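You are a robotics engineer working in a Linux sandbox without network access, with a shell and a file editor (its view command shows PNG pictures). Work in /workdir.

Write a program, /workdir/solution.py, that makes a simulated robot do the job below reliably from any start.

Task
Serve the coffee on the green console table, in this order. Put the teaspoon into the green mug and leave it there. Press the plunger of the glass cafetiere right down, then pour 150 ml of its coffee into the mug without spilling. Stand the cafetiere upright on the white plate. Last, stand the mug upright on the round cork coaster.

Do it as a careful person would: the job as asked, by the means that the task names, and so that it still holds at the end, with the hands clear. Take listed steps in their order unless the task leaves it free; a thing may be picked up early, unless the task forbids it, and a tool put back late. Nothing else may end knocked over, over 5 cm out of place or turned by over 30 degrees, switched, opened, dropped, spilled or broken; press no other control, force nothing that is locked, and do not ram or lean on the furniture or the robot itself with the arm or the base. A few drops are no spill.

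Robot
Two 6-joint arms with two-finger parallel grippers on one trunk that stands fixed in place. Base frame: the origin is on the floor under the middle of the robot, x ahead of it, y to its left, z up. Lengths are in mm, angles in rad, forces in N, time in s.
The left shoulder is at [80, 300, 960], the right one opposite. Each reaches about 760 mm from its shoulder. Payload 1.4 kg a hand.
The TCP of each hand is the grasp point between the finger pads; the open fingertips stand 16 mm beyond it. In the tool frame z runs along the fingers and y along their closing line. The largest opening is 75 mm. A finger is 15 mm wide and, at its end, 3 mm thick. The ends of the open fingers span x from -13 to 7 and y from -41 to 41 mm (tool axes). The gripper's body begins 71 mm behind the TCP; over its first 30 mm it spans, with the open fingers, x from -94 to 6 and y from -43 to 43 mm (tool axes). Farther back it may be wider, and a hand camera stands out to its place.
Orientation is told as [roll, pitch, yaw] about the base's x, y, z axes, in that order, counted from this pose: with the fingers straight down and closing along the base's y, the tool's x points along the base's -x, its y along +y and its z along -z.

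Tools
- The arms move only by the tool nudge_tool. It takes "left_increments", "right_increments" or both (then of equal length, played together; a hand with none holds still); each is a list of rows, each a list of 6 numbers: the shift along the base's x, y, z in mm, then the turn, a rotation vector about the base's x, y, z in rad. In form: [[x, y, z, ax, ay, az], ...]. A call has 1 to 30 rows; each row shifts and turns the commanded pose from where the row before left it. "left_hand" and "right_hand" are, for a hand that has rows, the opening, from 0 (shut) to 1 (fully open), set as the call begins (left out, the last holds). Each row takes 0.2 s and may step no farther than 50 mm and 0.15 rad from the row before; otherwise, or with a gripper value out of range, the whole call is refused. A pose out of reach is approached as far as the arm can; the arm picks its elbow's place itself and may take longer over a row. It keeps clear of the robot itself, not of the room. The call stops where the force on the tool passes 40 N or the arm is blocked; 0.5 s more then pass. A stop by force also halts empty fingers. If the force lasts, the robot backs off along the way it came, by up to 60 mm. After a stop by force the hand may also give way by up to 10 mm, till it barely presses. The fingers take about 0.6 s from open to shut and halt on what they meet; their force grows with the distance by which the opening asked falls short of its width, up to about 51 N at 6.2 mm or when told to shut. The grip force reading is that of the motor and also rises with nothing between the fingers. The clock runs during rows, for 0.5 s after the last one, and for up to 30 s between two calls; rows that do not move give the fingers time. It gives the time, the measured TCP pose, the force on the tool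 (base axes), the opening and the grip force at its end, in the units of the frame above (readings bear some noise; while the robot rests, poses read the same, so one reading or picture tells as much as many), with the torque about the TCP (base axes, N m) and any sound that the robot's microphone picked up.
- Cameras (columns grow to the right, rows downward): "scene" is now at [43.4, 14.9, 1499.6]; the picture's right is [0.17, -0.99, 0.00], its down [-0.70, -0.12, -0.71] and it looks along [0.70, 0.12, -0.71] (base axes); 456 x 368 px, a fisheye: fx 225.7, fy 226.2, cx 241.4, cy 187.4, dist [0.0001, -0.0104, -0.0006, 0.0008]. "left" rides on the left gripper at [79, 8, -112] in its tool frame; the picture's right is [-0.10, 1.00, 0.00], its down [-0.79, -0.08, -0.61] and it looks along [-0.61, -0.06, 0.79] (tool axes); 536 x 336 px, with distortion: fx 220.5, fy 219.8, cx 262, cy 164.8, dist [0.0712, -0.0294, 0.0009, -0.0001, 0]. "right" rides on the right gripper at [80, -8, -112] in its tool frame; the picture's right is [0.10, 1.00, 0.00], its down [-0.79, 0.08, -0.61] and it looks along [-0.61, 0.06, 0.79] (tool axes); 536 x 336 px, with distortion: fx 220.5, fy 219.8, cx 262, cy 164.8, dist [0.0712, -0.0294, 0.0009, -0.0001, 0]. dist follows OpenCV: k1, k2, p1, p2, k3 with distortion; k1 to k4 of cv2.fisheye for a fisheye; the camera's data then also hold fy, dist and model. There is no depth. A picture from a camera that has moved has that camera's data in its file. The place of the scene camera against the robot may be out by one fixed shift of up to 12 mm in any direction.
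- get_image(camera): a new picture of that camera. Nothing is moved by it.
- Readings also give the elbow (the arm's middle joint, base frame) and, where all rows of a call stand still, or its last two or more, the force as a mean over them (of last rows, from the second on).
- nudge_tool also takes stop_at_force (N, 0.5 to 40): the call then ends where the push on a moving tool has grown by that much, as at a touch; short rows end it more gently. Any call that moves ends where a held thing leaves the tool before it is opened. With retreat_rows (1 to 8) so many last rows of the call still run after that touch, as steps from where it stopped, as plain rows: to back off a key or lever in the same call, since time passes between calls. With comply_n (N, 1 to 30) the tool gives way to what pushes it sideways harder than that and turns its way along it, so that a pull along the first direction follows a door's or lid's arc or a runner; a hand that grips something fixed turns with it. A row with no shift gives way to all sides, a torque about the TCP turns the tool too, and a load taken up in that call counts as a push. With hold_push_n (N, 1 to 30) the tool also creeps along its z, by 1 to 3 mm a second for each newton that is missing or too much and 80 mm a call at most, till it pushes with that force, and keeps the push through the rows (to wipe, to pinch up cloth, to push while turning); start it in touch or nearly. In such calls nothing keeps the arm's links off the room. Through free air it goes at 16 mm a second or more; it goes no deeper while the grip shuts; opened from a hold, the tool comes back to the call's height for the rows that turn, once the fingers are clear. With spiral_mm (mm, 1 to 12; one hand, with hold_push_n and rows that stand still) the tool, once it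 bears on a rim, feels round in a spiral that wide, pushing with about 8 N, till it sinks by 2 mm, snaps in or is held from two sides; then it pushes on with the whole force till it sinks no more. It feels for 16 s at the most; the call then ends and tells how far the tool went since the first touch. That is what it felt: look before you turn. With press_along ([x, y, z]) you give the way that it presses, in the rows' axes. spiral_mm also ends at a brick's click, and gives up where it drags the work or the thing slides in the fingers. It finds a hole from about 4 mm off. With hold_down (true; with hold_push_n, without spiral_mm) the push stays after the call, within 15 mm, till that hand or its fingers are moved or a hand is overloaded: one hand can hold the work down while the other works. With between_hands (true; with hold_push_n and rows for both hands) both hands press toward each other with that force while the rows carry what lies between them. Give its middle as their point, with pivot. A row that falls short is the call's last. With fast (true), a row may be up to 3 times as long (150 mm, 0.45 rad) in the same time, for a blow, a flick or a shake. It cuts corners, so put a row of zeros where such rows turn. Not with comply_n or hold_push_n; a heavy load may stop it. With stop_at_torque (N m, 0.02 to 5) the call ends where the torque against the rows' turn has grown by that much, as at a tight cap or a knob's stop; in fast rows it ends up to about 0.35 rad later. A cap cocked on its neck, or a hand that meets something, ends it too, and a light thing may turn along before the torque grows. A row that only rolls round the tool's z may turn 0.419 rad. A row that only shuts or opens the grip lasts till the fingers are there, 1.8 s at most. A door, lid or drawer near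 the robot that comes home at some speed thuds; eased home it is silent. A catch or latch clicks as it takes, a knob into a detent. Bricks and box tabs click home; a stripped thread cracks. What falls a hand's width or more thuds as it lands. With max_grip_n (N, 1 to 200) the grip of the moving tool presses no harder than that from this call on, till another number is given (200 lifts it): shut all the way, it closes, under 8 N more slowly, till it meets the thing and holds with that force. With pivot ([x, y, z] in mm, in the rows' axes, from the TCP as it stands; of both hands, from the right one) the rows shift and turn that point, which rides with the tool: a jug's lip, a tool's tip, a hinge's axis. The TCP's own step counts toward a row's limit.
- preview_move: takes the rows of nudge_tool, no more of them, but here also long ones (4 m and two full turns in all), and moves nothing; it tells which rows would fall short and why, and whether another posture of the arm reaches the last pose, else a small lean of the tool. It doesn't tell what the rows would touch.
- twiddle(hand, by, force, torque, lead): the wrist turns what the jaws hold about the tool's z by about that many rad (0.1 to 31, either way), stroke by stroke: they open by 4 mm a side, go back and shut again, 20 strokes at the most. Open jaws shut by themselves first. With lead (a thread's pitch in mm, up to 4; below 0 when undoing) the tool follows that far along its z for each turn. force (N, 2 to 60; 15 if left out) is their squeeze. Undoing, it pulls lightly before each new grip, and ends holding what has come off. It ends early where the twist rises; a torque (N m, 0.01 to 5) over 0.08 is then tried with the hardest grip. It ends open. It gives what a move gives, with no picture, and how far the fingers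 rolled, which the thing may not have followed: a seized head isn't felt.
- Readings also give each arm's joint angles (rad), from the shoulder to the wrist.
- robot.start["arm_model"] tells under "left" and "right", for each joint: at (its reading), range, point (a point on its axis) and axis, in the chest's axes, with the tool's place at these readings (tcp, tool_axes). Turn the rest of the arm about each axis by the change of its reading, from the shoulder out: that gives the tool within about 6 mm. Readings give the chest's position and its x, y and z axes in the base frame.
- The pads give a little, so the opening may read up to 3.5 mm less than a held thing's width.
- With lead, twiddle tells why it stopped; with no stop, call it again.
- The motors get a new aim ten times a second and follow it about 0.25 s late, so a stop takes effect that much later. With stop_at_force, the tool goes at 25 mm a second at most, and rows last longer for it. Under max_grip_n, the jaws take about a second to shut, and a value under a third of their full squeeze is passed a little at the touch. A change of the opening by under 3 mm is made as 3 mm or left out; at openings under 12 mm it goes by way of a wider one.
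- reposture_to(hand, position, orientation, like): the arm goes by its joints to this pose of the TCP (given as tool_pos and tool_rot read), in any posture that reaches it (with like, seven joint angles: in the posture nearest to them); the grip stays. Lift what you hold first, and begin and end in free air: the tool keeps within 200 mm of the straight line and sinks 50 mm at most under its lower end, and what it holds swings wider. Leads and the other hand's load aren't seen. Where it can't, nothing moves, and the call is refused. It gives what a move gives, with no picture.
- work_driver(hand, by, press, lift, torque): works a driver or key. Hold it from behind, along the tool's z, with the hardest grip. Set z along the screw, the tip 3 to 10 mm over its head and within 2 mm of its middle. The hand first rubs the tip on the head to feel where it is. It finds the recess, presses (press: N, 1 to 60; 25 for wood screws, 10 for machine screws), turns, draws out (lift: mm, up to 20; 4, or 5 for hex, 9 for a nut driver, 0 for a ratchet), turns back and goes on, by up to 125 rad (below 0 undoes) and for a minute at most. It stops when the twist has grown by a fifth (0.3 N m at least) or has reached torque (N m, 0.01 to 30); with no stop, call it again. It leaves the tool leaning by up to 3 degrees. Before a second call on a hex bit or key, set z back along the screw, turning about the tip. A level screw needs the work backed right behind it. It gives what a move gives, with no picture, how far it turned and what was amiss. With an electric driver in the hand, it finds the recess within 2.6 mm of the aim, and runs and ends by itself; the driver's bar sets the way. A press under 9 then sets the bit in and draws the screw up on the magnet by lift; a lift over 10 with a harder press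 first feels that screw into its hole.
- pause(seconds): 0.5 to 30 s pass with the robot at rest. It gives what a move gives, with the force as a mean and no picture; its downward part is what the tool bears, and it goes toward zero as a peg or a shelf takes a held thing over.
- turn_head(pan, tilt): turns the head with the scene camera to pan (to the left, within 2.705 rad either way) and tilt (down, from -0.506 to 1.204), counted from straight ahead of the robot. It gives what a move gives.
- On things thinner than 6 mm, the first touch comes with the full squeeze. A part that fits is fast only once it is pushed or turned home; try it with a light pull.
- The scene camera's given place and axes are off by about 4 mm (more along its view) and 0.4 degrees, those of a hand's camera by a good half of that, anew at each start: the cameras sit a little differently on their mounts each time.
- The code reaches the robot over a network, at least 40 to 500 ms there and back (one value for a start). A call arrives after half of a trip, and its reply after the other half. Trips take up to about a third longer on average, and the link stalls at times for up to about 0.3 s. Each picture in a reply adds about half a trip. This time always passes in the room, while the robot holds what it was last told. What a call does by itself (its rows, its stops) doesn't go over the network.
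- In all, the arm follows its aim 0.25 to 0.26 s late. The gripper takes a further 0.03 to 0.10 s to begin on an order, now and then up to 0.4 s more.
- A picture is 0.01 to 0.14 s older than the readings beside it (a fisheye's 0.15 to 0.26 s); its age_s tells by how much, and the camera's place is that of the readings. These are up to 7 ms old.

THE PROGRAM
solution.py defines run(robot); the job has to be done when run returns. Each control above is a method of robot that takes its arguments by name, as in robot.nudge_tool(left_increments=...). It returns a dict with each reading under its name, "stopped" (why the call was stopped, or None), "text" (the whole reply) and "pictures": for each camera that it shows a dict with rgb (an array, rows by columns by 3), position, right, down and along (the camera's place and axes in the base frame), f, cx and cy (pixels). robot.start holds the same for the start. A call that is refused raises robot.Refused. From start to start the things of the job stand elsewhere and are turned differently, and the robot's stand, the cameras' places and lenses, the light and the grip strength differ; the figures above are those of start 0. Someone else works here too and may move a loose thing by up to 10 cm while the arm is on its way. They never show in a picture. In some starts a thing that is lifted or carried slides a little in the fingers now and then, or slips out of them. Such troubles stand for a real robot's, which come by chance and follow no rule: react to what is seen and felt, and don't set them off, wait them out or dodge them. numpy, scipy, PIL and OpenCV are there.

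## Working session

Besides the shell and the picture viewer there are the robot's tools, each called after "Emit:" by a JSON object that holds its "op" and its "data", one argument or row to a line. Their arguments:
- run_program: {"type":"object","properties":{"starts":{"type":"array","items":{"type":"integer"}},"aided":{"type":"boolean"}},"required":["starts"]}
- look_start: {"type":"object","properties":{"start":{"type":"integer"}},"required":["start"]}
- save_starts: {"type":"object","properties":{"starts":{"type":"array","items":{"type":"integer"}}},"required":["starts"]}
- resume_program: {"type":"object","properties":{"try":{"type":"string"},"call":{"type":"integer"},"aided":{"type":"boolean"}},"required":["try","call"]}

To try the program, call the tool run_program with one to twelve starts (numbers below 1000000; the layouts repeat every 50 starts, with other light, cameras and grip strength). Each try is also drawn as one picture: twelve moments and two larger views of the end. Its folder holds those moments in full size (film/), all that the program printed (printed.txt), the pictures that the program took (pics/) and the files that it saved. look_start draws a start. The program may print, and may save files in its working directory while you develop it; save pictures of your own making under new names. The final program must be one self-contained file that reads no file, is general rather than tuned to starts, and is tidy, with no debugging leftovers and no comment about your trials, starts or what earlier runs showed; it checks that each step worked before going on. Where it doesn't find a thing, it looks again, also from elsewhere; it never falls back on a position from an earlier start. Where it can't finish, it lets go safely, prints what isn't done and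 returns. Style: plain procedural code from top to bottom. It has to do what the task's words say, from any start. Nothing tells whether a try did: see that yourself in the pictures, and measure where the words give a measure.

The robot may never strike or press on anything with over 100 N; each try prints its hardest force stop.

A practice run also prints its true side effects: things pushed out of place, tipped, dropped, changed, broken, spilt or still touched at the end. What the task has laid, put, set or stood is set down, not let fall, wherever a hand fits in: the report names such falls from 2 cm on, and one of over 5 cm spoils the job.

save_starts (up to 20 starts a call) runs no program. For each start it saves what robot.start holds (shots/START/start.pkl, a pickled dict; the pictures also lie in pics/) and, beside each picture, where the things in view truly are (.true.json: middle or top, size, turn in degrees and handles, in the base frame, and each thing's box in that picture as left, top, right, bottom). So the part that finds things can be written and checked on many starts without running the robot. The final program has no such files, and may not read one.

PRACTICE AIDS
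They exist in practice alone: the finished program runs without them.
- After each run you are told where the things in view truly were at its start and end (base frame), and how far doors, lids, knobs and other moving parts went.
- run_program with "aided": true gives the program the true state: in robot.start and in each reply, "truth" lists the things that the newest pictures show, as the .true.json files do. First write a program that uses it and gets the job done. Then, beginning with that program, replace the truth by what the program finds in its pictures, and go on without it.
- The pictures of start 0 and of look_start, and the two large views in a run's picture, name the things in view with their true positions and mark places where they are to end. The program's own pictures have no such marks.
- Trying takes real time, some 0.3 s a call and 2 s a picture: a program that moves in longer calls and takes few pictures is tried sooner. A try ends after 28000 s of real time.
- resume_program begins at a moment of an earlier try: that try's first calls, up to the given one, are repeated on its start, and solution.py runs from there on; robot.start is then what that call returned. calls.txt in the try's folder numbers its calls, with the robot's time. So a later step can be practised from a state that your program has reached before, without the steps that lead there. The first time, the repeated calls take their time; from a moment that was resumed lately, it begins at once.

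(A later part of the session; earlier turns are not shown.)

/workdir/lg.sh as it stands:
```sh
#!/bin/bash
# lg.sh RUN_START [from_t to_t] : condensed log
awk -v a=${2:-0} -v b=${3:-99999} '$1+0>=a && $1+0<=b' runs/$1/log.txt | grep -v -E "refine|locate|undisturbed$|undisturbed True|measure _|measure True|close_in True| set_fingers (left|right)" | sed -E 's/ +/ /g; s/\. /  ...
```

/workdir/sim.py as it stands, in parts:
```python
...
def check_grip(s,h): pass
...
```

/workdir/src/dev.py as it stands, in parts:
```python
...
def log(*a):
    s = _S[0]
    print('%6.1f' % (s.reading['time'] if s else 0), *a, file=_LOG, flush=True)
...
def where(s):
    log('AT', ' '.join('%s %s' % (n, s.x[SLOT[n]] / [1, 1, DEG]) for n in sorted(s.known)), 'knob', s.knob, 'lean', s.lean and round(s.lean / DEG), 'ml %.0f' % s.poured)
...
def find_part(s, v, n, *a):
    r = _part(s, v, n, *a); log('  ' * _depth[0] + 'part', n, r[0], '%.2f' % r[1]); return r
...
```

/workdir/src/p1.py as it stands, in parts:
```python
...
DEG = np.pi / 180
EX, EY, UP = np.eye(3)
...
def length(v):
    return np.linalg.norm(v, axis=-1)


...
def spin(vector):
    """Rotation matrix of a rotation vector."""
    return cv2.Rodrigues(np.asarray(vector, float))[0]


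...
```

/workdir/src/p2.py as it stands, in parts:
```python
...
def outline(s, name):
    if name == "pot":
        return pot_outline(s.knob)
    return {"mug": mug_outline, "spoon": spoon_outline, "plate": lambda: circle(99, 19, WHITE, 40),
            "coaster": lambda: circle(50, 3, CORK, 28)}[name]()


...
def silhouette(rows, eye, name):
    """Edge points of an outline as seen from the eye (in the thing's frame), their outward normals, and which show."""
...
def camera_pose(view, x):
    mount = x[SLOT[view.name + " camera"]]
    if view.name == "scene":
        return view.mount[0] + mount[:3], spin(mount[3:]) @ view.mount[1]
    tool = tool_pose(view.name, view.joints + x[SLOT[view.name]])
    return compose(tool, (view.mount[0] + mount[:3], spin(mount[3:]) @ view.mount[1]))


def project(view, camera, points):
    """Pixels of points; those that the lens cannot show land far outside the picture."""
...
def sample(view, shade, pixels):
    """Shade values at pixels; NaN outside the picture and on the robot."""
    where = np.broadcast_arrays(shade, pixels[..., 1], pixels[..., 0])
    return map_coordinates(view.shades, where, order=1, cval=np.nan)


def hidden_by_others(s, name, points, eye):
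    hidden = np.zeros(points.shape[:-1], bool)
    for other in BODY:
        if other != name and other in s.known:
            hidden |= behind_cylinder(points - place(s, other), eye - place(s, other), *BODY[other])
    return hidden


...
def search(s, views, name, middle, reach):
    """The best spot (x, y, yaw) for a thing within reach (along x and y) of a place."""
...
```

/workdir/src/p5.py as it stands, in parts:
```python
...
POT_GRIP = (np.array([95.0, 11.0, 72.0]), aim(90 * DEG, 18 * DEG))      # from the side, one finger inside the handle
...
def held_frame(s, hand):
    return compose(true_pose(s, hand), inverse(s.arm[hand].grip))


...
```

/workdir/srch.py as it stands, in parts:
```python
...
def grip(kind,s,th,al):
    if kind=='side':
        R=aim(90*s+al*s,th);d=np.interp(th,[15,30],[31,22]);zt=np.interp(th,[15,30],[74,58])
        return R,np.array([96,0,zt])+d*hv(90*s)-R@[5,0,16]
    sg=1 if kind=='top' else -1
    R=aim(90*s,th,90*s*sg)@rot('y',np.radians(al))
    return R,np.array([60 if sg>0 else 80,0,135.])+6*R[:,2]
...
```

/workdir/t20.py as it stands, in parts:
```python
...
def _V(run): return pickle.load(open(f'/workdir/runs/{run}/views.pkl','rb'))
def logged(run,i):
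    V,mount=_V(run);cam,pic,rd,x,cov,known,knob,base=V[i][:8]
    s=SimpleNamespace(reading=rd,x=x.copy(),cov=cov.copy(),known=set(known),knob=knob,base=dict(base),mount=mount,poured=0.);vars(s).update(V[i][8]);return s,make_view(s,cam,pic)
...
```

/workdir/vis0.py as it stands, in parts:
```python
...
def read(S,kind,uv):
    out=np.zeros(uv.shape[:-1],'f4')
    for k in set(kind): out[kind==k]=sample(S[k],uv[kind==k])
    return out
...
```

```bash
cd /workdir; for s in 105 113 124 133 141 125 140 138; do echo $s $(grep " ML " runs/031_start$s/log.txt | tail -4 | awk '{print $3"@"$5}'); done; cat t20.py; cat sim.py
```

```text
105 119@68.2 130@68.8 144@68.5 149@55.0
113 112@66.8 128@68.1 142@67.5 144@53.8
124 119@68.7 134@68.6 144@69.2 149@54.8
133 136@68.5 138@68.3 153@68.5 158@54.3
141 119@53.0 130@66.3 148@67.2 150@52.6
125 118@69.2 130@70.2 143@69.0 152@55.3
140 127@67.5 135@68.1 145@68.1 159@55.0
138 122@70.1 139@70.0 145@70.2 152@55.8
exec(open('/workdir/vw.py').read().split("if __name__")[0])
import glob,re,functools
_load=pickle.load
@functools.lru_cache(2)
def _V(run): return pickle.load(open(f'/workdir/runs/{run}/views.pkl','rb'))
def logged(run,i):
    V,mount=_V(run);cam,pic,rd,x,cov,known,knob,base=V[i][:8]
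    s=SimpleNamespace(reading=rd,x=x.copy(),cov=cov.copy(),known=set(known),knob=knob,base=dict(base),mount=mount,poured=0.);vars(s).update(V[i][8]);return s,make_view(s,cam,pic)
def pour_pics(run):
    L=open(f'runs/{run}/log.txt').read().split('\n');o=[]
    for i,l in enumerate(L):
        if 'part knob' in l: o.append(int([k for k in L[i-4:i] if ' pic ' in k][-1].split()[2]))
        if 'set_down right' in l and o: break
    return o
if __name__=='__main__':
  OUTLINE_SLACK[2]=.15
  for f in sorted(glob.glob('runs/03*/log.txt')):
    run=f.split('/')[1];P=pour_pics(run)
    if not P: continue
    s0,_=logged(run,P[0]);g0=s0.arm['right'].grip;o=[]
    for n in (P[0],P[len(P)//3],P[2*len(P)//3],P[-2]):
        s,v=logged(run,n);s.arm['right'].grip=g0;fr=held_frame(s,'right');mug=mug_in_view(s,v)
        d,w=find_part(s,v,'knob',knob_outline(KNOB_DOWN,16),shifted(fr,mug-place(s,'mug')),22.)
        o.append('%-16s%.2f'%(str((d@fr[1]).round().astype(int)),w))
    print(run[4:],' | '.join(o))
# kinematic whole-program simulation with stubbed vision.  sim.py "range(50)" [chaos seed]
exec(open('/workdir/dv.py').read());exec(open('/workdir/src/p9.py').read())
import traceback,os,warnings;warnings.simplefilter('ignore')
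VERB=int(os.environ.get('V',0))
class W: pass
def table_shift(T):
    for k,y in(('middle',-140),('left',176),('right',-457)):
        if k+' console drawer' in T: c=T[k+' console drawer']['centre'];return np.array([c[0]-547,c[1]-y])
def foot_at(y):
    y=y-W.sh[1]
    return W.sh[0]+np.select([y>460,y>215,y>-235,y>-450,y>-740],[999,830,710,635,670],999)
def true_clutter():
    ys=np.arange(-660,680,40.);return np.array([(min(920,foot_at(y-18),foot_at(y+18))+35,y,35,TABLE+240,0) for y in ys])
def bare_table(s,m,r):
    P=m[:2]+np.vstack([k*r*toward(np.arange(12)*np.pi/6)[:,:2] for k in(.5,1)])
    ok=(P[:,0]>380+W.sh[0])&(P[:,0]<foot_at(P[:,1]))&(P[:,1]<460+W.sh[1])
    for n,rr in(('plate',100),('coaster',50)): ok&=length(P-W.T[n][:2])>rr
    return ok.mean()>.85
def note(*a):
    W.notes.append(' '.join(map(str,a)))
    if VERB: print(*a,flush=True)
def setr(s,hand,pose,gap=None):
    r=s.reading=dict(s.reading);r[hand+'_tool_pos']=pose[0];r[hand+'_tool_rot']=Rotation.from_matrix(pose[1]@np.diag([-1.,1,-1])).as_euler('xyz');r['stopped']=None
    if gap is not None: r[hand+'_finger_gap']=gap
def true_solids(s,ign):
    t=SimpleNamespace(known=set(W.T)-({'spoon'} if W.lean is not None or W.held=='spoon' else set()),x=s.x,knob=W.knob,lean=W.lean,clutter=true_clutter())
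    return obstacles(t,ign,W.T)
def follow(s,hand,poses,weights=None,**o):
    arm=s.arm[hand];caller=[f.name for f in traceback.extract_stack()][::-1];trav='travel' in caller[:2]
    if hand+'_hand' in o: setr(s,hand,read_pose(s.reading,hand),75*o[hand+'_hand'])
    near=min(('mug','pot','spoon'),key=lambda n:min(length((p[0][:2]-W.T[n][:2]+(70*toward(W.T[n][2])[:2] if n=='spoon' else 0))) for p in(poses[-1],arm.goal)))
    ign=[] if trav else [near]+(['spoon'] if 'dip_spoon' in caller else [])
    if W.held and W.hand==hand: ign.append(W.held)
    sol=true_solids(s,ign);oth=balls_now(s,other_hand(hand));who=[c for c in caller if c not in('follow','slide','haul','settle','g')][:2]
    worst=500;jm=9
    for p in poses:
        q=joints_for(hand,p);jm=min(jm,joint_margin(q));c=clearance(hand,q,sol,oth,finger_gap(s,hand),arm.balls if trav else NO_BALLS)
        if W.held in BODY and W.hand==hand:
            f=compose(p,inverse(arm.grip))
            if f[1][2,2]>.99 and 'set_down' not in caller and 'let_go' not in caller: c=min(c,room_beside(W.held,np.r_[f[0][:2],bearing(f[1][:,0])],f[0][2]-TABLE,sol)+0)
        worst=min(worst,c)
    if worst<0 or jm<-.02: note('!%s<%s %s c%.0f j%.2f'%(*who,hand[0],worst,jm))
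    if trav and len(poses)>45: note('long%d'%len(poses))
    W.rows+=len(poses);arm.goal=poses[-1];arm.weight=arm.weight if weights is None else weights[-1]
    lag=give(hand,poses[-1],(arm.weight,arm.centre)) if arm.weight>0 else 0
    if lag>78 and 'set_down' not in caller: note('lag%.0f<%s'%(lag,who[0]))
    setr(s,hand,poses[-1])
    if W.held and W.hand==hand:
        f=compose(poses[-1],W.inhand);W.T[W.held]=np.r_[f[0][:2],bearing(f[1][:,0]) if W.held=='spoon' else bearing(f[1][:,1])-np.pi/2];W.tilt=np.arccos(f[1][2,2]);W.f=f
        if W.chaos and W.slips and W.rng.random()<.12 and (W.held=='spoon' or W.tilt<.2) and 'set_down' not in caller and free(s,W.held,W.T[W.held]):
            note('SLIP',W.held);W.slips-=1;W.T[W.held]=W.T[W.held]+W.rng.normal(0,[4,4,.15]);W.held=None;setr(s,hand,poses[-1],0);return 'left'
    if trav and W.chaos and W.shoves and W.rng.random()<.12 and not(W.held=='pot' and W.ml<100):
        for _ in range(20):
            n=W.rng.choice([k for k in THINGS if k!=W.held and(k!='spoon' or W.lean is None)]);sp=W.T[n]+np.r_[W.rng.uniform(40,100)*toward(W.rng.uniform(0,7))[:2],0]
            if free(s,n,sp,15) and free(s,n,W.T[n]) and min(room_around(balls_now(s,h),np.array(cylinders(n,sp,W.knob))) for h in SIDE)>15:
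                note('SHOVE',n,(sp-W.T[n])[:2].round());W.T[n]=sp;W.shoves-=1;break
def free(s,n,sp,room=0):
    c=np.array(cylinders(n,sp));return room_beside(n,sp,0,true_solids(s,[n]))>room and (c[:,0]-c[:,2]).min()>380+W.sh[0] and (c[:,1]+c[:,2]).max()<460+W.sh[1]
def set_fingers(s,hand,gap):
    p=true_pose(s,hand);c=[f.name for f in traceback.extract_stack()]
    if gap==0:
        n='spoon' if 'pinch_spoon' in c else 'mug' if 'lift_mug' in c else 'pot'
        if length((W.T[n]-s.x[SLOT[n]])[:2])<12:
            gap={'spoon':7,'mug':7,'pot':12}[n]
            if 'take_knob' in c: gap=24;W.k0=bearing(p[1][:,2])
            else: W.held,W.hand=n,hand;W.inhand=compose(inverse(p),(np.r_[W.T[n][:2],s.base[n]],spin(UP*W.T[n][2])))
    else:
        if 'twist_pot' in c and finger_gap(s,hand)==24: W.T['pot']=W.T['pot']+[0,0,wrap(bearing(p[1][:,2])-W.k0)]
        if W.held=='spoon' and W.f[1][2,0]<-.7: W.lean=bearing(-W.f[1][:,0])-W.T['mug'][2]
        elif W.held=='spoon' and p[0][2]>TABLE+40: note('!DROP spoon')
        W.held=None
    setr(s,hand,p,gap);return gap
def see(s,n): s.x[SLOT[n]]=W.T[n]+W.rng.normal(0,[1,1,.02])*W.chaos;s.known.add(n)
def off(s,n): return length((W.T[n]-s.x[SLOT[n]])[:2])
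def survey(s):
    for h in SIDE: rest(s,h)
    for h in SIDE:
        if not at_rest(s,h): note('!NOREST',h)
    s.known=set();s.handled=set();W.surveys+=1
    for n in THINGS:
        if n!='spoon' or W.lean is None: see(s,n)
    for n in BODY: s.base[n]=floor_at(s,s.x[SLOT[n]])
    s.front=380+W.sh[0];s.clutter=true_clutter();s.views=W.views;return True
def take(s,c): return None
def undisturbed(s): return all(off(s,n)<15 for n in s.known)
def measure(s,v,n): return off(s,n)<15
def has_moved(s,n):
    if off(s,n)<15: return False
    see(s,n);return True
def check_grip(s,h): pass
def mug_in_view(s,v): return place(s,'mug')
def spoon_lean(s,v,m): return None if W.lean is None else W.lean+W.T['mug'][2]
def coffee_in_mug(s,v,m): return W.ml
def watch_pour(s): s.poured=W.ml=max(W.ml,(W.tilt/DEG-62)*18);return True
def push_home(s,hand,h,p):
    follow(s,hand,[knob_pose(s,k,h,p) for k in np.linspace(s.knob,KNOB_DOWN,8)]);W.knob=KNOB_DOWN;return 118
def knob_height(s,v): return W.knob
def traced(name,fmt=None):
    f=globals()[name]
    def g(s,*a,**k):
        t0=time.time();r=f(s,*a,**k);m=fmt(s,a,r) if fmt else name
        if m: note(m)
        if time.time()-t0>8 and name=='travel': note('slow%d'%(time.time()-t0))
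        return r
    globals()[name]=g
traced('travel',lambda s,a,r:r and '!travel '+r);traced('lay_spoon',lambda s,a,r:'relay');traced('move_mug',lambda s,a,r:'move%.1f'%a[0][0]);traced('twist_pot',lambda s,a,r:'tw%.0f'%(a[0]/DEG)+('' if r else '!'))
traced('peeping_pose',lambda s,a,r:'!nopeep' if r is None else None);traced('low_way',lambda s,a,r:'!nolow' if r is None else None);traced('plate_spot',lambda s,a,r:'!noplate' if r is None else 'pl%.0f'%(r[2]/DEG))
traced('draw_spoon',lambda s,a,r:'draw%d'%r);traced('best_pick',lambda s,a,r:'P%.1f'%r[0]);traced('best_relay',lambda s,a,r:'R%.1f'%r[0])
def simulate(i,seed):
    st,T=load(i);W.T=truth(T);W.sh=table_shift(T);W.lean=W.held=None;W.knob=KNOB_UP;W.ml=W.rows=W.surveys=0;W.notes=[];W.chaos=seed>0;W.rng=np.random.default_rng(seed*100+i);W.slips=2;W.shoves=1
    s0=state(st);s0.reading=dict(st,left_finger_gap=0);v=make_view(s0,'left',st['pictures']['left']);W.views=[None,v]
    rb=SimpleNamespace(start=st,pause=lambda **k:W.s.reading)
    b=begin
    def bb(r): W.s=b(r);return W.s
    globals()['begin']=bb;t0=time.time()
    try: run(rb)
    except Exception: note('EXC',traceback.format_exc()[-500:])
    globals()['begin']=b
    ok=W.lean is not None and abs(W.ml-150)<12 and length((W.T['pot']-W.T['plate'])[:2])<20 and length((W.T['mug']-W.T['coaster'])[:2])<15
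    n=[];[n.append(k) for k in W.notes if not n or n[-1]!=k]
    print('%2d'%i,'ok' if ok else 'FAIL','r%d s%d %ds'%(W.rows,W.surveys,time.time()-t0),'|'.join(n)[:400],flush=True)
if __name__=='__main__':
    for i in eval(sys.argv[1]): simulate(i,int(sys.argv[2]) if len(sys.argv)>2 else 0)
```

```bash
cd /workdir; cat vw.py ov2.py dv.py; ls runs | tr '\n' ' '
```

```text
# vw.py RUN scale cols idx[:names]... : draw logged views (estimate as before the refine; with + after refine)
exec(open('/workdir/dv.py').read())
def logged(run,i):
    V,mount=pickle.load(open(f'/workdir/runs/{run}/views.pkl','rb'))
    cam,pic,rd,x,cov,known,knob,base=V[i][:8]
    s=SimpleNamespace(reading=rd,x=x.copy(),cov=cov.copy(),known=set(known),knob=knob,base=dict(base),mount=mount,held=None,lean=None,handled=set(),poured=0.,clutter=np.zeros((0,5)))
    if len(V[i])>8: vars(s).update(V[i][8])
    return s,make_view(s,cam,pic)
def sheet(ims,cols):
    H=max(i.shape[0] for i in ims);W=max(i.shape[1] for i in ims)
    ims=[np.pad(i,((0,H-i.shape[0]),(0,W-i.shape[1]),(0,0))) for i in ims]
    while len(ims)%cols: ims.append(ims[0]*0)
    cv2.imwrite('/workdir/v/a.png',np.vstack([np.hstack(ims[i:i+cols]) for i in range(0,len(ims),cols)]))
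if __name__=='__main__':
    run,sc,cols=sys.argv[1],float(sys.argv[2]),int(sys.argv[3]);ims=[]
    for a in sys.argv[4:]:
        r=run
        if '/' in a: r,a=a.split('/')
        s,v=logged(r,int(a.strip('+-')))
        if '+' in a: refine(s,v,sorted(s.known))
        im=draw(s,v,[] if '-' in a else sorted(s.known),sc);cv2.putText(im,r[-7:]+' '+a,(4,16),0,.5,(0,255,255),1);ims.append(im)
    sheet(ims,cols)
# ov2.py RUN scale cols idx.. : draw the held thing as believed
exec(open('/workdir/vw.py').read().split("if __name__")[0])
def drawheld(s,v,fr,sc,col=(0,255,255),im=None):
    if im is None: im=draw(s,v,[],sc)
    sh,px,n=expected_edges(s,v,{s.held:outline(s,s.held)},lambda st:(camera_pose(v,s.x),[fr]),np.zeros(1))[:3]
    for a in px: cv2.circle(im,tuple(np.clip((a+.5)*sc-.5,-9,2999).round().astype(int)),1,col,-1)
    return im
if __name__=='__main__':
    run,sc,cols=sys.argv[1],float(sys.argv[2]),int(sys.argv[3]);ims=[]
    for a in sys.argv[4:]:
        r=run
        if '/' in a: r,a=a.split('/')
        s,v=logged(r,int(a));im=drawheld(s,v,held_frame(s,'right' if s.held=='pot' else 'left'),sc);cv2.putText(im,r[-7:]+' '+a,(4,16),0,.5,(0,255,255),1);ims.append(im)
    sheet(ims,cols)
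# offline helpers
import pickle,time,sys
for f in('p1','p2'): exec(open(f'/workdir/src/{f}.py').read())
from common import load
np.set_printoptions(precision=2,suppress=True,linewidth=170)
def state(st):
    s=SimpleNamespace(reading=st,x=np.zeros(45),cov=np.diag(SPREAD**2),known=set(),knob=KNOB_UP,base=dict.fromkeys(THINGS,TABLE),lean=None,held=None,handled=set(),poured=0.,seen={},clutter=np.zeros((0,5)))
    s.mount={h:compose(inverse(read_pose(st,h)),camera_as_read(st['pictures'][h])) for h in SIDE};return s
def truth(T):
    o={}
    for k,n,d in(('mug','green mug',-20.5),('pot','cafetiere',-28),('spoon','teaspoon',48),('plate','side plate',0),('coaster','coaster',0)):
        if n in T: t=T[n];a=t['yaw']*DEG;o[k]=np.r_[(np.array(t['centre'])+d*toward(a))[:2],a]
    return o
def draw(s,v,names,sc=2):
    im=cv2.resize(v.picture['rgb'][:,:,::-1],None,fx=sc,fy=sc,interpolation=cv2.INTER_CUBIC)
    cv2.drawContours(im,[np.int32(k*sc) for k in cv2.findContours(np.isnan(v.shades[0]).astype('u1'),0,1)[0]],-1,(255,128,0),1)
    if names:
      sh,px,n=expected_edges(s,v,{k:outline(s,k) for k in names},lambda st:(camera_pose(v,s.x),[thing_pose(s,k) for k in names]),np.zeros(1))[:3];d,w=find_edges(v,sh,px,n,2)
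      for a,b in zip(px,w): cv2.circle(im,tuple(np.clip((a+.5)*sc-.5,-9,2999).round().astype(int)),1,(0,255,255) if b>.25 else (255,0,255),-1)
    return im
def logs(i,run='020'):
    log,st=pickle.load(open(f'/workdir/runs/{run}_start{i}/log.pkl','rb'));return log,st,truth(load(i%50)[1])
for f in('p3','p4','p5','p6'): exec(open(f'/workdir/src/{f}.py').read())
def layout(i):
    st,T=load(i);s=state(st);tr=truth(T)
    s.arm={h:SimpleNamespace(command=None,goal=None,trim=np.zeros(6),way=np.zeros(6),weight=0.,centre=np.zeros(3),balls=np.zeros((0,4))) for h in SIDE}
    for k in THINGS: s.x[SLOT[k]]=tr[k];s.known.add(k)
    s.views=[make_view(s,'scene',st['pictures']['scene'])];return s
002_start1 005_start0 006_start0 007_start11 008_start0 008_start11 008_start22 009_start0 010_start0 011_start0 012_start0 013_start0 014_start0 015_start0 016_start0 017_start0 018_start22 019_start0 020_start1 020_start10 020_start14 020_start21 020_start31 020_start4 020_start40 020_start43 021_start1 021_start10 021_start4 022_start5 023_start5 024_start14 024_start2 024_start40 025_start2 026_start5 027_start2 028_start5 029_start0 029_start14 029_start40 029_start43 030_start100 030_start102 030_start108 030_start114 030_start119 030_start123 030_start143 030_start144 031_start105 031_start110 031_start111 031_start113 031_start124 031_start125 031_start126 031_start133 031_start138 031_start140 031_start141 031_start143 
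```

```bash
cd /workdir; W=190 ./lg.sh 031_start138 | awk '/take_pot True/{f=1} f' | grep -v -E "part mug|^ *[0-9.]+ r 4 " | sed -n '1,22p;60,110p'
```

```text
 309.5 -> take_pot True
 309.5 peep -0.35 _
 309.5 travel left <[456 148 1180] h-51 p42 r-90> 0
 315.7  l 25 <[456 148 1180] h-51 p42 r-90> err [-0.4 -0.5 0.4] [-0.2 -0.5 -0.1] lag 4 F [-0.1,0.9,-1.0] gap 0.0 42.9 w0.0 
 315.7 pic 59 left
 315.7 LEAN 84
 315.7 ML 0 tilt 1.7
 315.7 -> peep True
 323.1  r 29 <[494 -77 1089] h-18 p13 r-44> err [-0.8 1.8 -5.5] [-0.6 1.5 0.6] lag 61 F [-5.9,-7.3,-12.6] gap 12.7 56.6 w8.7 
 324.0  r 1 <[494 -77 1089] h-18 p13 r-44> err [1.5 2.6 0.3] [0.3 -0.2 0.1] lag 64 F [1.2,1.4,-7.2] gap 12.7 56.4 w9.2 
 324.0 fill_mug -1.66
 324.0 pour_on -1.66 0.79
 324.0 pic 60 left
 324.0 ML 0 tilt 44.7
 324.0 part knob [7.9 -4.2 7.3] 0.64
 325.8  r 4 <[490 -74 1088] h-18 p13 r-46> err [0.1 1.2 -0.7] [-0.1 0.2 -0.1] lag 59 F [-3.3,-5.2,-11.0] gap 12.7 56.0 w9.2 
 325.8 pic 61 left
 325.8 ML 0 tilt 46.4
 325.8 part knob [5.4 -3.5 5.1] 0.62
 327.7  r 4 <[488 -72 1088] h-18 p13 r-47> err [0.2 0.7 -1.8] [-0.3 0.3 0] lag 59 F [-3.6,-5.0,-11.3] gap 12.7 56.4 w9.2 
 327.7 pic 62 left
 327.7 ML 0 tilt 48.0
 346.4  r 4 <[463 -47 1124] h-21 p9 r-60> err [1.6 1.7 2.3] [1.1 -0.7 0.1] lag 48 F [-2.7,-4.0,-10.2] gap 12.7 56.3 w9.2 
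 346.4 pic 72 left
 346.4 ML 0 tilt 59.5
 346.4 part knob [4.5 -2.4 -3.1] 0.65
 348.3  r 4 <[464 -45 1127] h-21 p9 r-61> err [1.5 1.5 -0.1] [0.1 -0.1 -0.2] lag 50 F [-2.4,-6.1,-11.0] gap 12.7 56.0 w9.2 
 348.3 pic 73 left
 348.3 ML 0 tilt 61.8
 348.3 part knob [4.2 -2.5 -2.5] 0.60
 350.1  r 4 <[464 -43 1129] h-21 p9 r-62> err [1.5 1.6 3.4] [0.1 -0.8 -0.1] lag 46 F [-1.5,-3.9,-8.8] gap 12.7 55.9 w9.2 
 350.1 pic 74 left
 350.1 ML 0 tilt 63.0
 350.1 part knob [4.3 -3 -2.3] 0.63
 352.0  r 4 <[464 -41 1131] h-21 p8 r-64> err [1.5 0.8 1.6] [0.4 -0.4 -0.2] lag 47 F [-2.8,-6.0,-11.0] gap 12.7 55.9 w9.2 
 352.0 pic 75 left
 352.0 ML 0 tilt 64.1
 352.0 part knob [4.4 -2.9 -2] 0.61
 353.9  r 4 <[464 -39 1133] h-21 p8 r-65> err [1.8 1.7 7.4] [0.9 -1.5 -0.3] lag 42 F [1.3,2.7,-6.9] gap 12.7 55.9 w9.2 
 353.9 pic 76 left
 353.9 ML 2 tilt 64.8
 353.9 part knob [4.5 -3.7 -2.5] 0.64
 355.7  r 4 <[462 -35 1136] h-22 p8 r-66> err [1 -0.7 4.6] [0.4 -0.8 -0.2] lag 43 F [-4.5,-7.8,-12.4] gap 12.7 55.9 w9.2 
 355.7 pic 77 left
 355.7 ML 0 tilt 66.6
 355.7 part knob [3.7 -1.7 -1.5] 0.60
 357.6  r 4 <[462 -33 1138] h-22 p7 r-67> err [1.1 -0.9 5.1] [0.7 -1.1 -0.8] lag 43 F [-3.4,-6.2,-11.5] gap 12.7 56.1 w9.2 
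 357.6 pic 78 left
 357.6 ML 65 tilt 67.6
 357.6 part knob [3.7 -2.3 -1.2] 0.62
 359.5  r 4 <[462 -31 1139] h-22 p7 r-68> err [1.4 -1.6 2.5] [0.2 -0.6 -0.5] lag 42 F [-5.1,-9.6,-12.7] gap 12.7 56.0 w8.6 
 359.5 pic 79 left
 359.5 ML 108 tilt 69.0
 359.5 part knob [3.6 -1.9 -1] 0.58
 361.4  r 4 <[462 -31 1140] h-22 p7 r-68> err [1 -0.8 1.1] [-0.7 0 -0.2] lag 38 F [-2.0,-4.9,-8.3] gap 12.7 55.9 w8.1 
 361.4 pic 80 left
 361.4 ML 122 tilt 70.1
 361.4 part knob [3.6 -2.1 -0.2] 0.51
 363.4  r 4 <[462 -31 1140] h-22 p7 r-68> err [1 -0.3 2.1] [-0.5 0 -0.2] lag 37 F [1.2,3.6,-4.5] gap 12.7 55.7 w8.0 
 363.4 pic 81 left
 363.4 ML 139 tilt 70.0
 363.4 part knob [4.1 -1.6 0.1] 0.54
 365.2  r 4 <[462 -31 1140] h-22 p7 r-69> err [0.4 -0.8 -2.4] [-0.6 0.4 -0.1] lag 42 F [1.1,1.2,-7.0] gap 12.7 56.2 w7.8 
 365.2 pic 82 left
 365.2 ML 145 tilt 70.2
 365.2 part knob [3.8 -2.1 -1.2] 0.43
 365.2 -> pour_on 1.21
 367.1  r 4 <[461 -51 1117] h-20 p11 r-55> err [1.7 2.3 -4.4] [-0.1 0.1 -0.3] lag 47 F [4.0,6.4,-6.0] gap 12.7 56.2 w7.8 
 370.4 pic 83 left
 370.4 ML 152 tilt 55.8
 370.4 part knob [1.9 1.4 -3.8] 0.63
 370.4 -> fill_mug 0.97
 370.4 stand_on right plate _ [488.8 -12.4 -1.7] _
```

```bash
cd /workdir; W=190 ./lg.sh 031_start138 370 400; python ov2.py 031_start138 1 3 84 85 86 87 60 031_start105/$(grep -A1 "set_down right" runs/031_start105/log.txt | awk '/pic/{print $3; exit}')
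```

```text
 370.4 pic 83 left
 370.4 part mug [1.5 -0.1 -0] 0.43
 370.4 ML 152 tilt 55.8
 370.4 part knob [1.9 1.4 -3.8] 0.63
 370.4 -> fill_mug 0.97
 370.4 stand_on right plate _ [488.8 -12.4 -1.7] _
 377.0  r 27 <[572 -420 1040] h41 p18 r2> err [0.6 -6.6 -3.4] [-0.9 0.3 -1.3] lag 42 F [-10.0,8.1,-9.8] gap 12.7 55.6 w7.7 
 377.9  r 1 <[572 -420 1040] h41 p18 r2> err [-0.2 -0.8 -0.5] [-0.1 0.9 -0.6] lag 51 F [-7.5,6.2,-12.8] gap 12.7 56.0 w8.1 
 377.9 has_moved plate
 377.9 pic 84 scene
 377.9 pic 85 left
 377.9 pic 86 right
 377.9 -> has_moved False
 377.9 set_down right [532.7 -334.3 -0.9]
 377.9 pic 87 right
 383.6  r 17 <[596 -390 1001] h40 p18 r0> err [3.8 -1.6 16.4] [0.6 -2.2 0.4] lag 17 F [3.6,-2.6,4.0] gap 12.7 56.1 w0.0 
 383.6 release right
 383.6 let_go right 41.00 [10.3 -0 -96.5]
 384.6  r 1 <[596 -390 1001] h40 p18 r0> err [3.3 -1.7 15.9] [0.5 -2.4 0.2] lag 26 F [2.5,-3.4,4.6] gap 12.7 56.2 w0.0 
 386.1 -> set_fingers 40.70
 388.2  r 7 <[524 -451 1021] h40 p18 r0> err [2.7 -0.6 -7] [-0.4 -0.2 -0.2] lag 13 F [0.9,0.3,-2.9] gap 40.9 0.0 w0.0 
 388.2 -> pour_coffee True
 388.2 travel left <[310 410 1100] h-25 p38 r0> gap=0
 393.9  l 24 <[310 410 1100] h-25 p38 r-0> err [-2.1 -0.9 -2.1] [-0.2 0.6 -0] lag 2 F [1.8,0.4,2.7] gap 0.0 43.3 w0.0 
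 393.9 travel right <[310 -410 1100] h25 p38 r-0> gap=0
 397.4  r 13 <[310 -410 1100] h25 p38 r0> err [-0.5 -0.2 -0.4] [-0.3 0.3 -0.2] lag 4 F [2.1,-3.5,4.3] gap 0.0 34.6 w0.0 
 397.4 pic 88 scene
 397.4 pic 89 left
 397.4 pic 90 right
 397.4 AT coaster [628.4 321.9 -1.8] mug [498.8 109.5 -8.7] plate [534.4 -335.7 1.9] pot [547.2 -327.1 -39.2] knob 209.0 lean 93 ml 152
 397.4 SNAP 9 calls 212
 397.4 pot_onto_plate
 397.4 -> pot_onto_plate True
 397.4 pic 91 scene
 397.4 pic 92 left
 397.4 pic 93 right
 397.4 AT coaster [628.5 322.4 -1.8] mug [499 109.2 -8.5] plate [534.7 -336 1.8] pot [547.4 -327.4 -39.3] knob 209.0 lean 93 ml 152
 397.4 SNAP 10 calls 215
 397.4 pot_onto_plate
 397.4 -> pot_onto_plate True
 397.4 mug_onto_coaster
 397.4 lift_mug <[-10 -39 92] h-15 p35 r-0>
 397.4 close_in left mug <[-10 -39 92] h-15 p35 r-0> _ 36.00
 397.4 travel left <[442 90 1069] h-23 p35 r-0> 36.00
```

View /workdir/v/a.png

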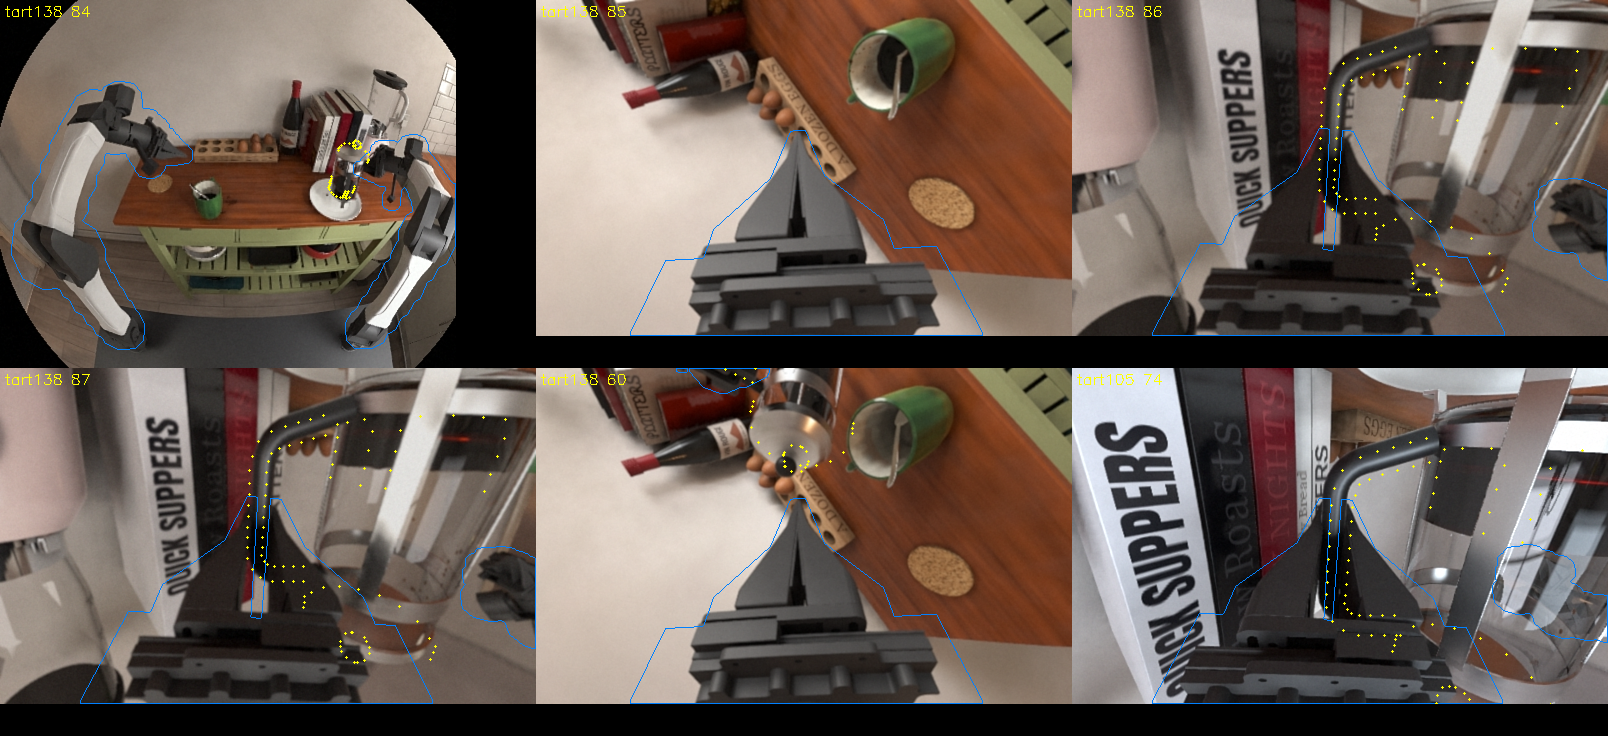

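```bash
cd /workdir; cat > t21.py <<'EOF'
exec(open('/workdir/t20.py').read().split("if __name__=='__main__':")[0])
def contrasts2(s, view, name, rows, origins, axes):
    camera = camera_pose(view, s.x)
    back = np.swapaxes(axes, 1, 2); origins = origins[:, None]
    points, normal, shows = silhouette(rows, (camera[0] - origins) @ axes, name)
    points, normal = origins + points @ back, normal @ back
    step = np.clip(length(points - camera[0]) / 160, 2.5, 5.0)[..., None]
    depth = np.where(rows[:, 9:10] > 0, np.minimum(step, rows[:, 9:10]), step)
    inside, outside = (sample(view, rows[:, 10], project(view, camera, points + d * normal)) for d in (-depth, step))
    return np.where(shows & ~hidden_by_others(s, name, points, camera[0]), inside - outside, np.nan)
def held_pics(run):
    V,_=_V(run);return [i for i,v in enumerate(V) if len(v)>8 and v[8]['held']=='pot']
if __name__=='__main__':
  G=np.array(list(product(np.arange(-3,3.1,3),np.arange(-12,25,3.),np.arange(-30,10,3.),np.arange(-12,33,3.),(-4,0,4))))
  for f in sorted(glob.glob('runs/03*/log.txt')):
    run=f.split('/')[1];P=held_pics(run);V,_=_V(run)
    for n in P:
      if V[n][0]!='scene': continue
      tot=0;o=[]
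      for k in (n,n+2):
        s,v=logged(run,k);arm=s.arm['right'];arm.grip=arm.planned[0],arm.grip[1];org,ax=held_frame(s,'right')
        if k==n: R=Rotation.from_rotvec(np.c_[-G[:,3],0*G[:,3],G[:,4]]*DEG).as_matrix()
        piv=np.array([95,0,72.]);O=org+(piv+G[:,:3]-R@piv)@ax.T;A=ax@R
        sc=np.concatenate([np.nansum(contrasts2(s,v,'pot',outline(s,'pot'),O[i:i+2000],A[i:i+2000])-.15,1) for i in range(0,len(G),2000)])
        tot=tot+sc;b=np.argmax(sc);z=np.argmin(length(G));o.append('%s %.1f/%.1f'%(G[b].astype(int),sc[b],sc[z]))
      b=np.argmax(tot);print(run[4:],n,' | '.join(o),'|| %s %.1f/%.1f'%(G[b].astype(int),tot[b],tot[z]),flush=True)
EOF
export OMP_NUM_THREADS=1 OPENBLAS_NUM_THREADS=1; time python t21.py
```

```text
start100 60 [-3 -9  9  6 -4] 12.1/3.8 | [0 9 0 0 0] 19.8/8.6 || [3 6 0 3 4] 26.4/12.4
start102 83 [  0 -12   3   9  -4] 14.3/1.3 | [0 9 0 0 0] 17.8/1.5 || [ 3  3  0 -3  4] 23.0/2.7
start108 72 [ 3  0 -6  6  0] 15.5/9.0 | [ 0 -3 -3  6 -4] 12.2/4.6 || [ 0  0 -3  6  0] 25.3/13.6
start114 76 [ 3 -3  3  3  0] 13.1/7.1 | [3 0 0 3 0] 15.1/10.5 || [3 0 0 3 0] 26.3/17.6
start119 77 [ 3 -6  3  6 -4] 15.6/5.7 | [ 0  9 -3  3  0] 20.5/-1.6 || [ 0  9 -3  3  4] 25.3/4.1
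start123 58 [ 3 -9  0  3 -4] 13.8/10.4 | [ 0  9 -3 -3 -4] 16.9/-3.3 || [3 9 0 0 4] 26.0/7.1
start144 79 [ 3 -9 -3  6 -4] 16.6/2.5 | [ 0  9 -6  3  4] 20.1/-6.5 || [ 0  9 -6  3  4] 25.9/-4.0
start105 71 [ 3 -6 -3  6 -4] 14.9/8.2 | [ 0 -3 -3  3 -4] 14.6/5.8 || [ 3 -6 -3  6 -4] 26.9/14.0
start113 64 [  3 -12  -9   3  -4] 13.6/2.2 | [ 0  3 -3  0 -4] 17.0/-0.5 || [  0 -12  -6   3  -4] 23.5/1.7
start124 83 [  3 -12   6   6  -4] 11.6/-0.7 | [ 0 12  0  0  0] 19.8/7.5 || [3 6 0 0 4] 23.6/6.8
start125 59 [ 3 -9 -3  3 -4] 19.8/17.7 | [0 6 3 0 0] 14.0/11.7 || [ 0 -9  0  3 -4] 30.2/29.3
start133 66 [ 3 -9  3  3 -4] 16.0/7.7 | [ 0  3  0  0 -4] 16.6/10.6 || [3 0 0 3 0] 28.9/18.3
start138 84 [  3  24 -21   6  -4] 11.8/-3.8 | [  0  21 -18   9   0] 15.1/-5.0 || [  0  24 -18   9  -4] 24.5/-8.8
start140 74 [ 3 -3 -3  3  4] 16.3/-3.4 | [ 0 12 -6  0  4] 19.5/-3.5 || [ 3 -3 -6  3  4] 22.7/-6.9
start141 82 [ 3  3 -3  9  0] 19.4/5.1 | [ 0 -3 -6 12  4] 11.6/-2.7 || [ 3  3 -3  9  0] 26.4/2.4
real	2m6.319s
user	2m0.211s
sys	0m5.526s
```

```bash
cd /workdir; ls runs/031_start138; cat > t22.py <<'EOF'
exec(open('/workdir/t21.py').read().split("if __name__=='__main__':\n  G")[0])
G=np.array(list(product(np.arange(-4,4.1,2),np.arange(-12,33,2.),np.arange(-30,10,2.))))
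for f in sorted(glob.glob('runs/03*/log.txt')):
    run=f.split('/')[1];P=held_pics(run);V,_=_V(run)
    for n in P:
      if V[n][0]!='right' or V[n-1][0]!='right' and 'start110' not in run: continue
      s,v=logged(run,n);arm=s.arm['right'];arm.grip=arm.planned[0],arm.grip[1];fr=org,ax=held_frame(s,'right');rows=outline(s,'pot');o=[]
      O=org+G@ax.T;A=np.tile(ax,(len(G),1,1));sc=np.nansum(contrasts2(s,v,'pot',rows,O,A)-.15,1);b=np.argmax(sc);o.append('%-14s%4.1f'%(G[b].astype(int),sc[b]))
      d,w=find_part(s,v,'pot',rows,fr,9.);o.append('%-14s%.2f'%((d@ax).round().astype(int),w))
      # knob by scene camera
      if V[n-3][0]=='scene':
        s2,v2=logged(run,n-3);d,w=find_part(s2,v2,'pot',rows,fr,9.);o.append('sc %-14s%.2f'%((d@ax).round().astype(int),w))
      check_grip(s,'right') if 0 else None
      # where it ended against where the planned grip says it was at release
      L=open(f).read().split('\n');i=[k for k,l in enumerate(L) if l.endswith('pic %d right'%n)][0]
      mv=[l for l in L[i:i+8] if ' . r ' in l][0];at=[l for l in L[i:] if ' AT ' in l][0]
      g=np.array(re.search(r'<\[(.*?)\]',mv)[1].split(),float);e=np.array(re.search(r'err \[(.*?)\]',mv)[1].split(),float);h=float(re.search(r' h(-?\d+)',mv)[1])*DEG
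      m=re.search(r'pot \[(.*?)\]',at)
      if m:
        p=np.array(m[1].split(),float);A0=spin(UP*(h-np.pi/2));exp=g+e-A0@POT_GRIP[0]
        o.append('end %s'%(((np.r_[p[:2],918]-exp)@A0).round().astype(int)))
      print(run[9:],n,' | '.join(o),flush=True)
EOF
export OMP_NUM_THREADS=1 OPENBLAS_NUM_THREADS=1; time python t22.py
```

```text
calls.txt
film
film.png
log.txt
moves.pkl
pics
printed.txt
snap_1.pkl
snap_10.pkl
snap_11.pkl
snap_2.pkl
snap_3.pkl
snap_4.pkl
snap_5.pkl
snap_6.pkl
snap_7.pkl
snap_8.pkl
snap_9.pkl
solution.py
views.pkl
100 63 [0 8 0]       20.1 | [3 3 0]       0.22 | sc [ 3 -3  2]    0.30 | end [ 6  0 -1]
102 86 [ 0  6 -2]    19.7 | [ 1  4 -1]    0.25 | sc [-2 12  0]    0.26 | end [ 3 -1 -2]
108 75 [ 0 -4 -2]    10.1 | [ 0 -2 -3]    0.13 | sc [ 0 -1 -1]    0.36 | end [ 2 -2 -8]
114 79 [2 4 2]       16.3 | [3 1 1]       0.19 | sc [ 5 -1  2]    0.42 | end [6 1 2]
119 80 [ 0  8 -2]    20.1 | [ 2  4 -1]    0.23 | sc [2 1 2]       0.34 | end [ 7  4 -2]
123 61 [ 2  8 -2]    18.0 | [ 2 10 -1]    0.23 | sc [0 2 0]       0.38 | end [2 5 0]
144 82 [ 0  8 -4]    18.6 | [ 2  3 -5]    0.22 | sc [ 2 -3  2]    0.38 | end [ 8 -1 -8]
105 74 [ 2 -6 -2]    13.2 | [ 2 -5 -2]    0.16 | sc [-1  0 -2]    0.36 | end [ 1 -1 -5]
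110 73 [-4 16 -6]     7.0 | [-1 -1 -6]    0.10 | end [  4   4 -14]
110 122 [2 6 0]        6.9 | [-2  4 -3]    0.12 | end [ 6  1 -1]
110 171 [ -2  12 -20]  8.6 | [  0   2 -18] 0.12 | end [  5   6 -11]
110 182 [  2  -4 -28] 11.9 | [  1  -4 -27] 0.20 | end [  0   8 -21]
113 67 [-2  8 -4]    17.4 | [ 0  3 -4]    0.20 | sc [-1 -4 -3]    0.33 | end [ 1 -1 -7]
124 86 [ 0 12  0]    19.9 | [2 9 0]       0.25 | sc [ 3 -5  2]    0.29 | end [ 5  0 -1]
125 62 [0 6 2]       15.5 | [ 4 -2  1]    0.16 | sc [ 1  0 -2]    0.56 | end [ 0  1 -1]
133 69 [2 0 0]       17.3 | [3 1 0]       0.20 | sc [ 4 -2  2]    0.40 | end [ 7 -1 -3]
138 87 [  0  18 -18] 11.6 | [  1  11 -18] 0.15 | sc [-7 11 -3]    0.25 | end [ 12  12 -27]
140 77 [ 0 10 -8]    19.1 | [ 2  8 -7]    0.25 | sc [  5 -12   2] 0.40 | end [  9  -1 -10]
141 85 [ 2  0 -2]     8.3 | [ 0  2 -4]    0.14 | sc [-2 19  0]    0.34 | end [ 8  0 -9]
real	0m17.680s
user	0m16.187s
sys	0m1.135s
```

```bash
cd /workdir; W=200 ./lg.sh 031_start110 | grep -E "take_pot|set_down|stopped|release|SNAP| r (2[0-9]|3[0-9]) .*w[5-9]|pour_on|pic [0-9]+ right" | awk '/take_pot/{f=1} f' | head -70; cat runs/031_start110/printed.txt | head
```

```text
 143.7 take_pot
 157.9 pic 30 right
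 160.9 pic 33 right
 166.9 -> take_pot True
 180.7  r 29 <[525 -96 1089] h-18 p13 r-44> err [-2.1 0.9 -7] [-0.8 1.8 0.9] lag 69 F [-7.4,-9.3,-14.8] gap 11.5 56.0 w8.7 
 181.6 pour_on -1.66 0.79
 251.4 -> pour_on 1.62
 264.4  r 32 <[502 -109 931] h-4 p18 r2> err [19.1 10.7 59.1] [8.8 -10.1 -1.9] lag 6 F [-0.2,0.0,4.9] gap 11.2 56.4 w7.2 
 264.4 release right
 264.4 set_down right [538.4 -23.9 -1.7]
 264.4 pic 73 right
 289.4 pic 76 right
 289.4 SNAP 5 calls 172
 289.4 take_pot
 301.3 pic 79 right
 304.4 pic 82 right
 312.3 -> take_pot True
 326.4  r 29 <[525 -96 1089] h-18 p13 r-44> err [-9.7 -3.1 31.7] [1.1 -3.8 0.9] lag 40 F [-4.2,-3.7,-6.7] gap 11.5 56.2 w8.7 
 328.2 pour_on -1.66 0.79
 398.2 -> pour_on 1.62
 411.1  r 32 <[513 -123 1012] h-4 p18 r2> err [10.7 3.3 1.8] [1.6 -1.4 -1.6] lag 50 F [-0.5,-0.7,-2.2] gap 11.2 56.0 w5.9 
 412.9 set_down right [519.1 -31.1 -1.7]
 412.9 pic 122 right
 416.5 release right
 436.0 pic 125 right
 436.0 SNAP 6 calls 282
 436.0 take_pot
 449.9 pic 128 right
 453.4 pic 131 right
 462.4 -> take_pot True
 476.4  r 29 <[526 -95 1089] h-18 p13 r-44> err [-6.5 -0 40.7] [3.6 -5.7 2.1] lag 41 F [-5.4,-6.2,-8.6] gap 12.6 55.7 w8.7 
 478.2 pour_on -1.66 0.79
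 547.9 -> pour_on 1.62
 560.8  r 32 <[523 -124 1026] h-4 p18 r2> err [13.3 -5.9 -11.7] [-0.9 -1.6 -3.7] lag 50 F [0.5,1.3,-3.6] gap 12.6 55.7 w5.0 
 563.7 set_down right [520.2 -30.9 -1.7]
 563.7 pic 171 right
 567.6 release right
 587.1 pic 174 right
 587.1 SNAP 7 calls 395
 587.1 take_pot
 600.5 pic 177 right
 603.5 pic 180 right
 611.9 -> take_pot True
 625.6  r 29 <[524 -96 1089] h-18 p13 r-44> err [-11.1 0.6 56.2] [5.8 -8.9 3.2] lag 42 F [-4.8,-5.6,-7.6] gap 12.6 56.7 w8.7 
 625.6 release right
 625.6 set_down right [520.4 -66.7 -1.6]
 625.6 pic 182 right
 652.9 pic 185 right
 652.9 SNAP 8 calls 424
 652.9 take_pot
 665.2 pic 188 right
 668.1 pic 191 right
 676.6 -> take_pot True
 686.4  r 29 <[525 -96 1089] h-18 p13 r-44> err [66.6 -26.3 48] [55.2 -18.4 27.9] lag 0 F [-0.8,-0.4,-0.1] gap 0.0 33.0 w8.7 stopped in row 7 (right hand): the held thing left the tool; the commanded 
 686.4 release right
 703.9 pic 195 right
 717.2 pic 198 right
 730.6 SNAP 9 calls 457
 748.3 pic 200 right
 756.9 pic 203 right
 769.8 pic 206 right
 781.5 SNAP 10 calls 473
 801.1 pic 208 right
 809.8 pic 211 right
 823.0 pic 214 right
 835.3 SNAP 11 calls 489
 852.9 pic 216 right
 864.5 set_down left [425 108 1.1]
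 867.7 release left
 878.2 pic 221 right
Not done: the 150 ml are not poured; the cafetiere is not on the plate; the mug is not on the coaster.
```

```bash
cd /workdir; python ov2.py 031_start110 1 3 73 122 171 182 031_start124/86 031_start141/85
```

```text
(no output)
```

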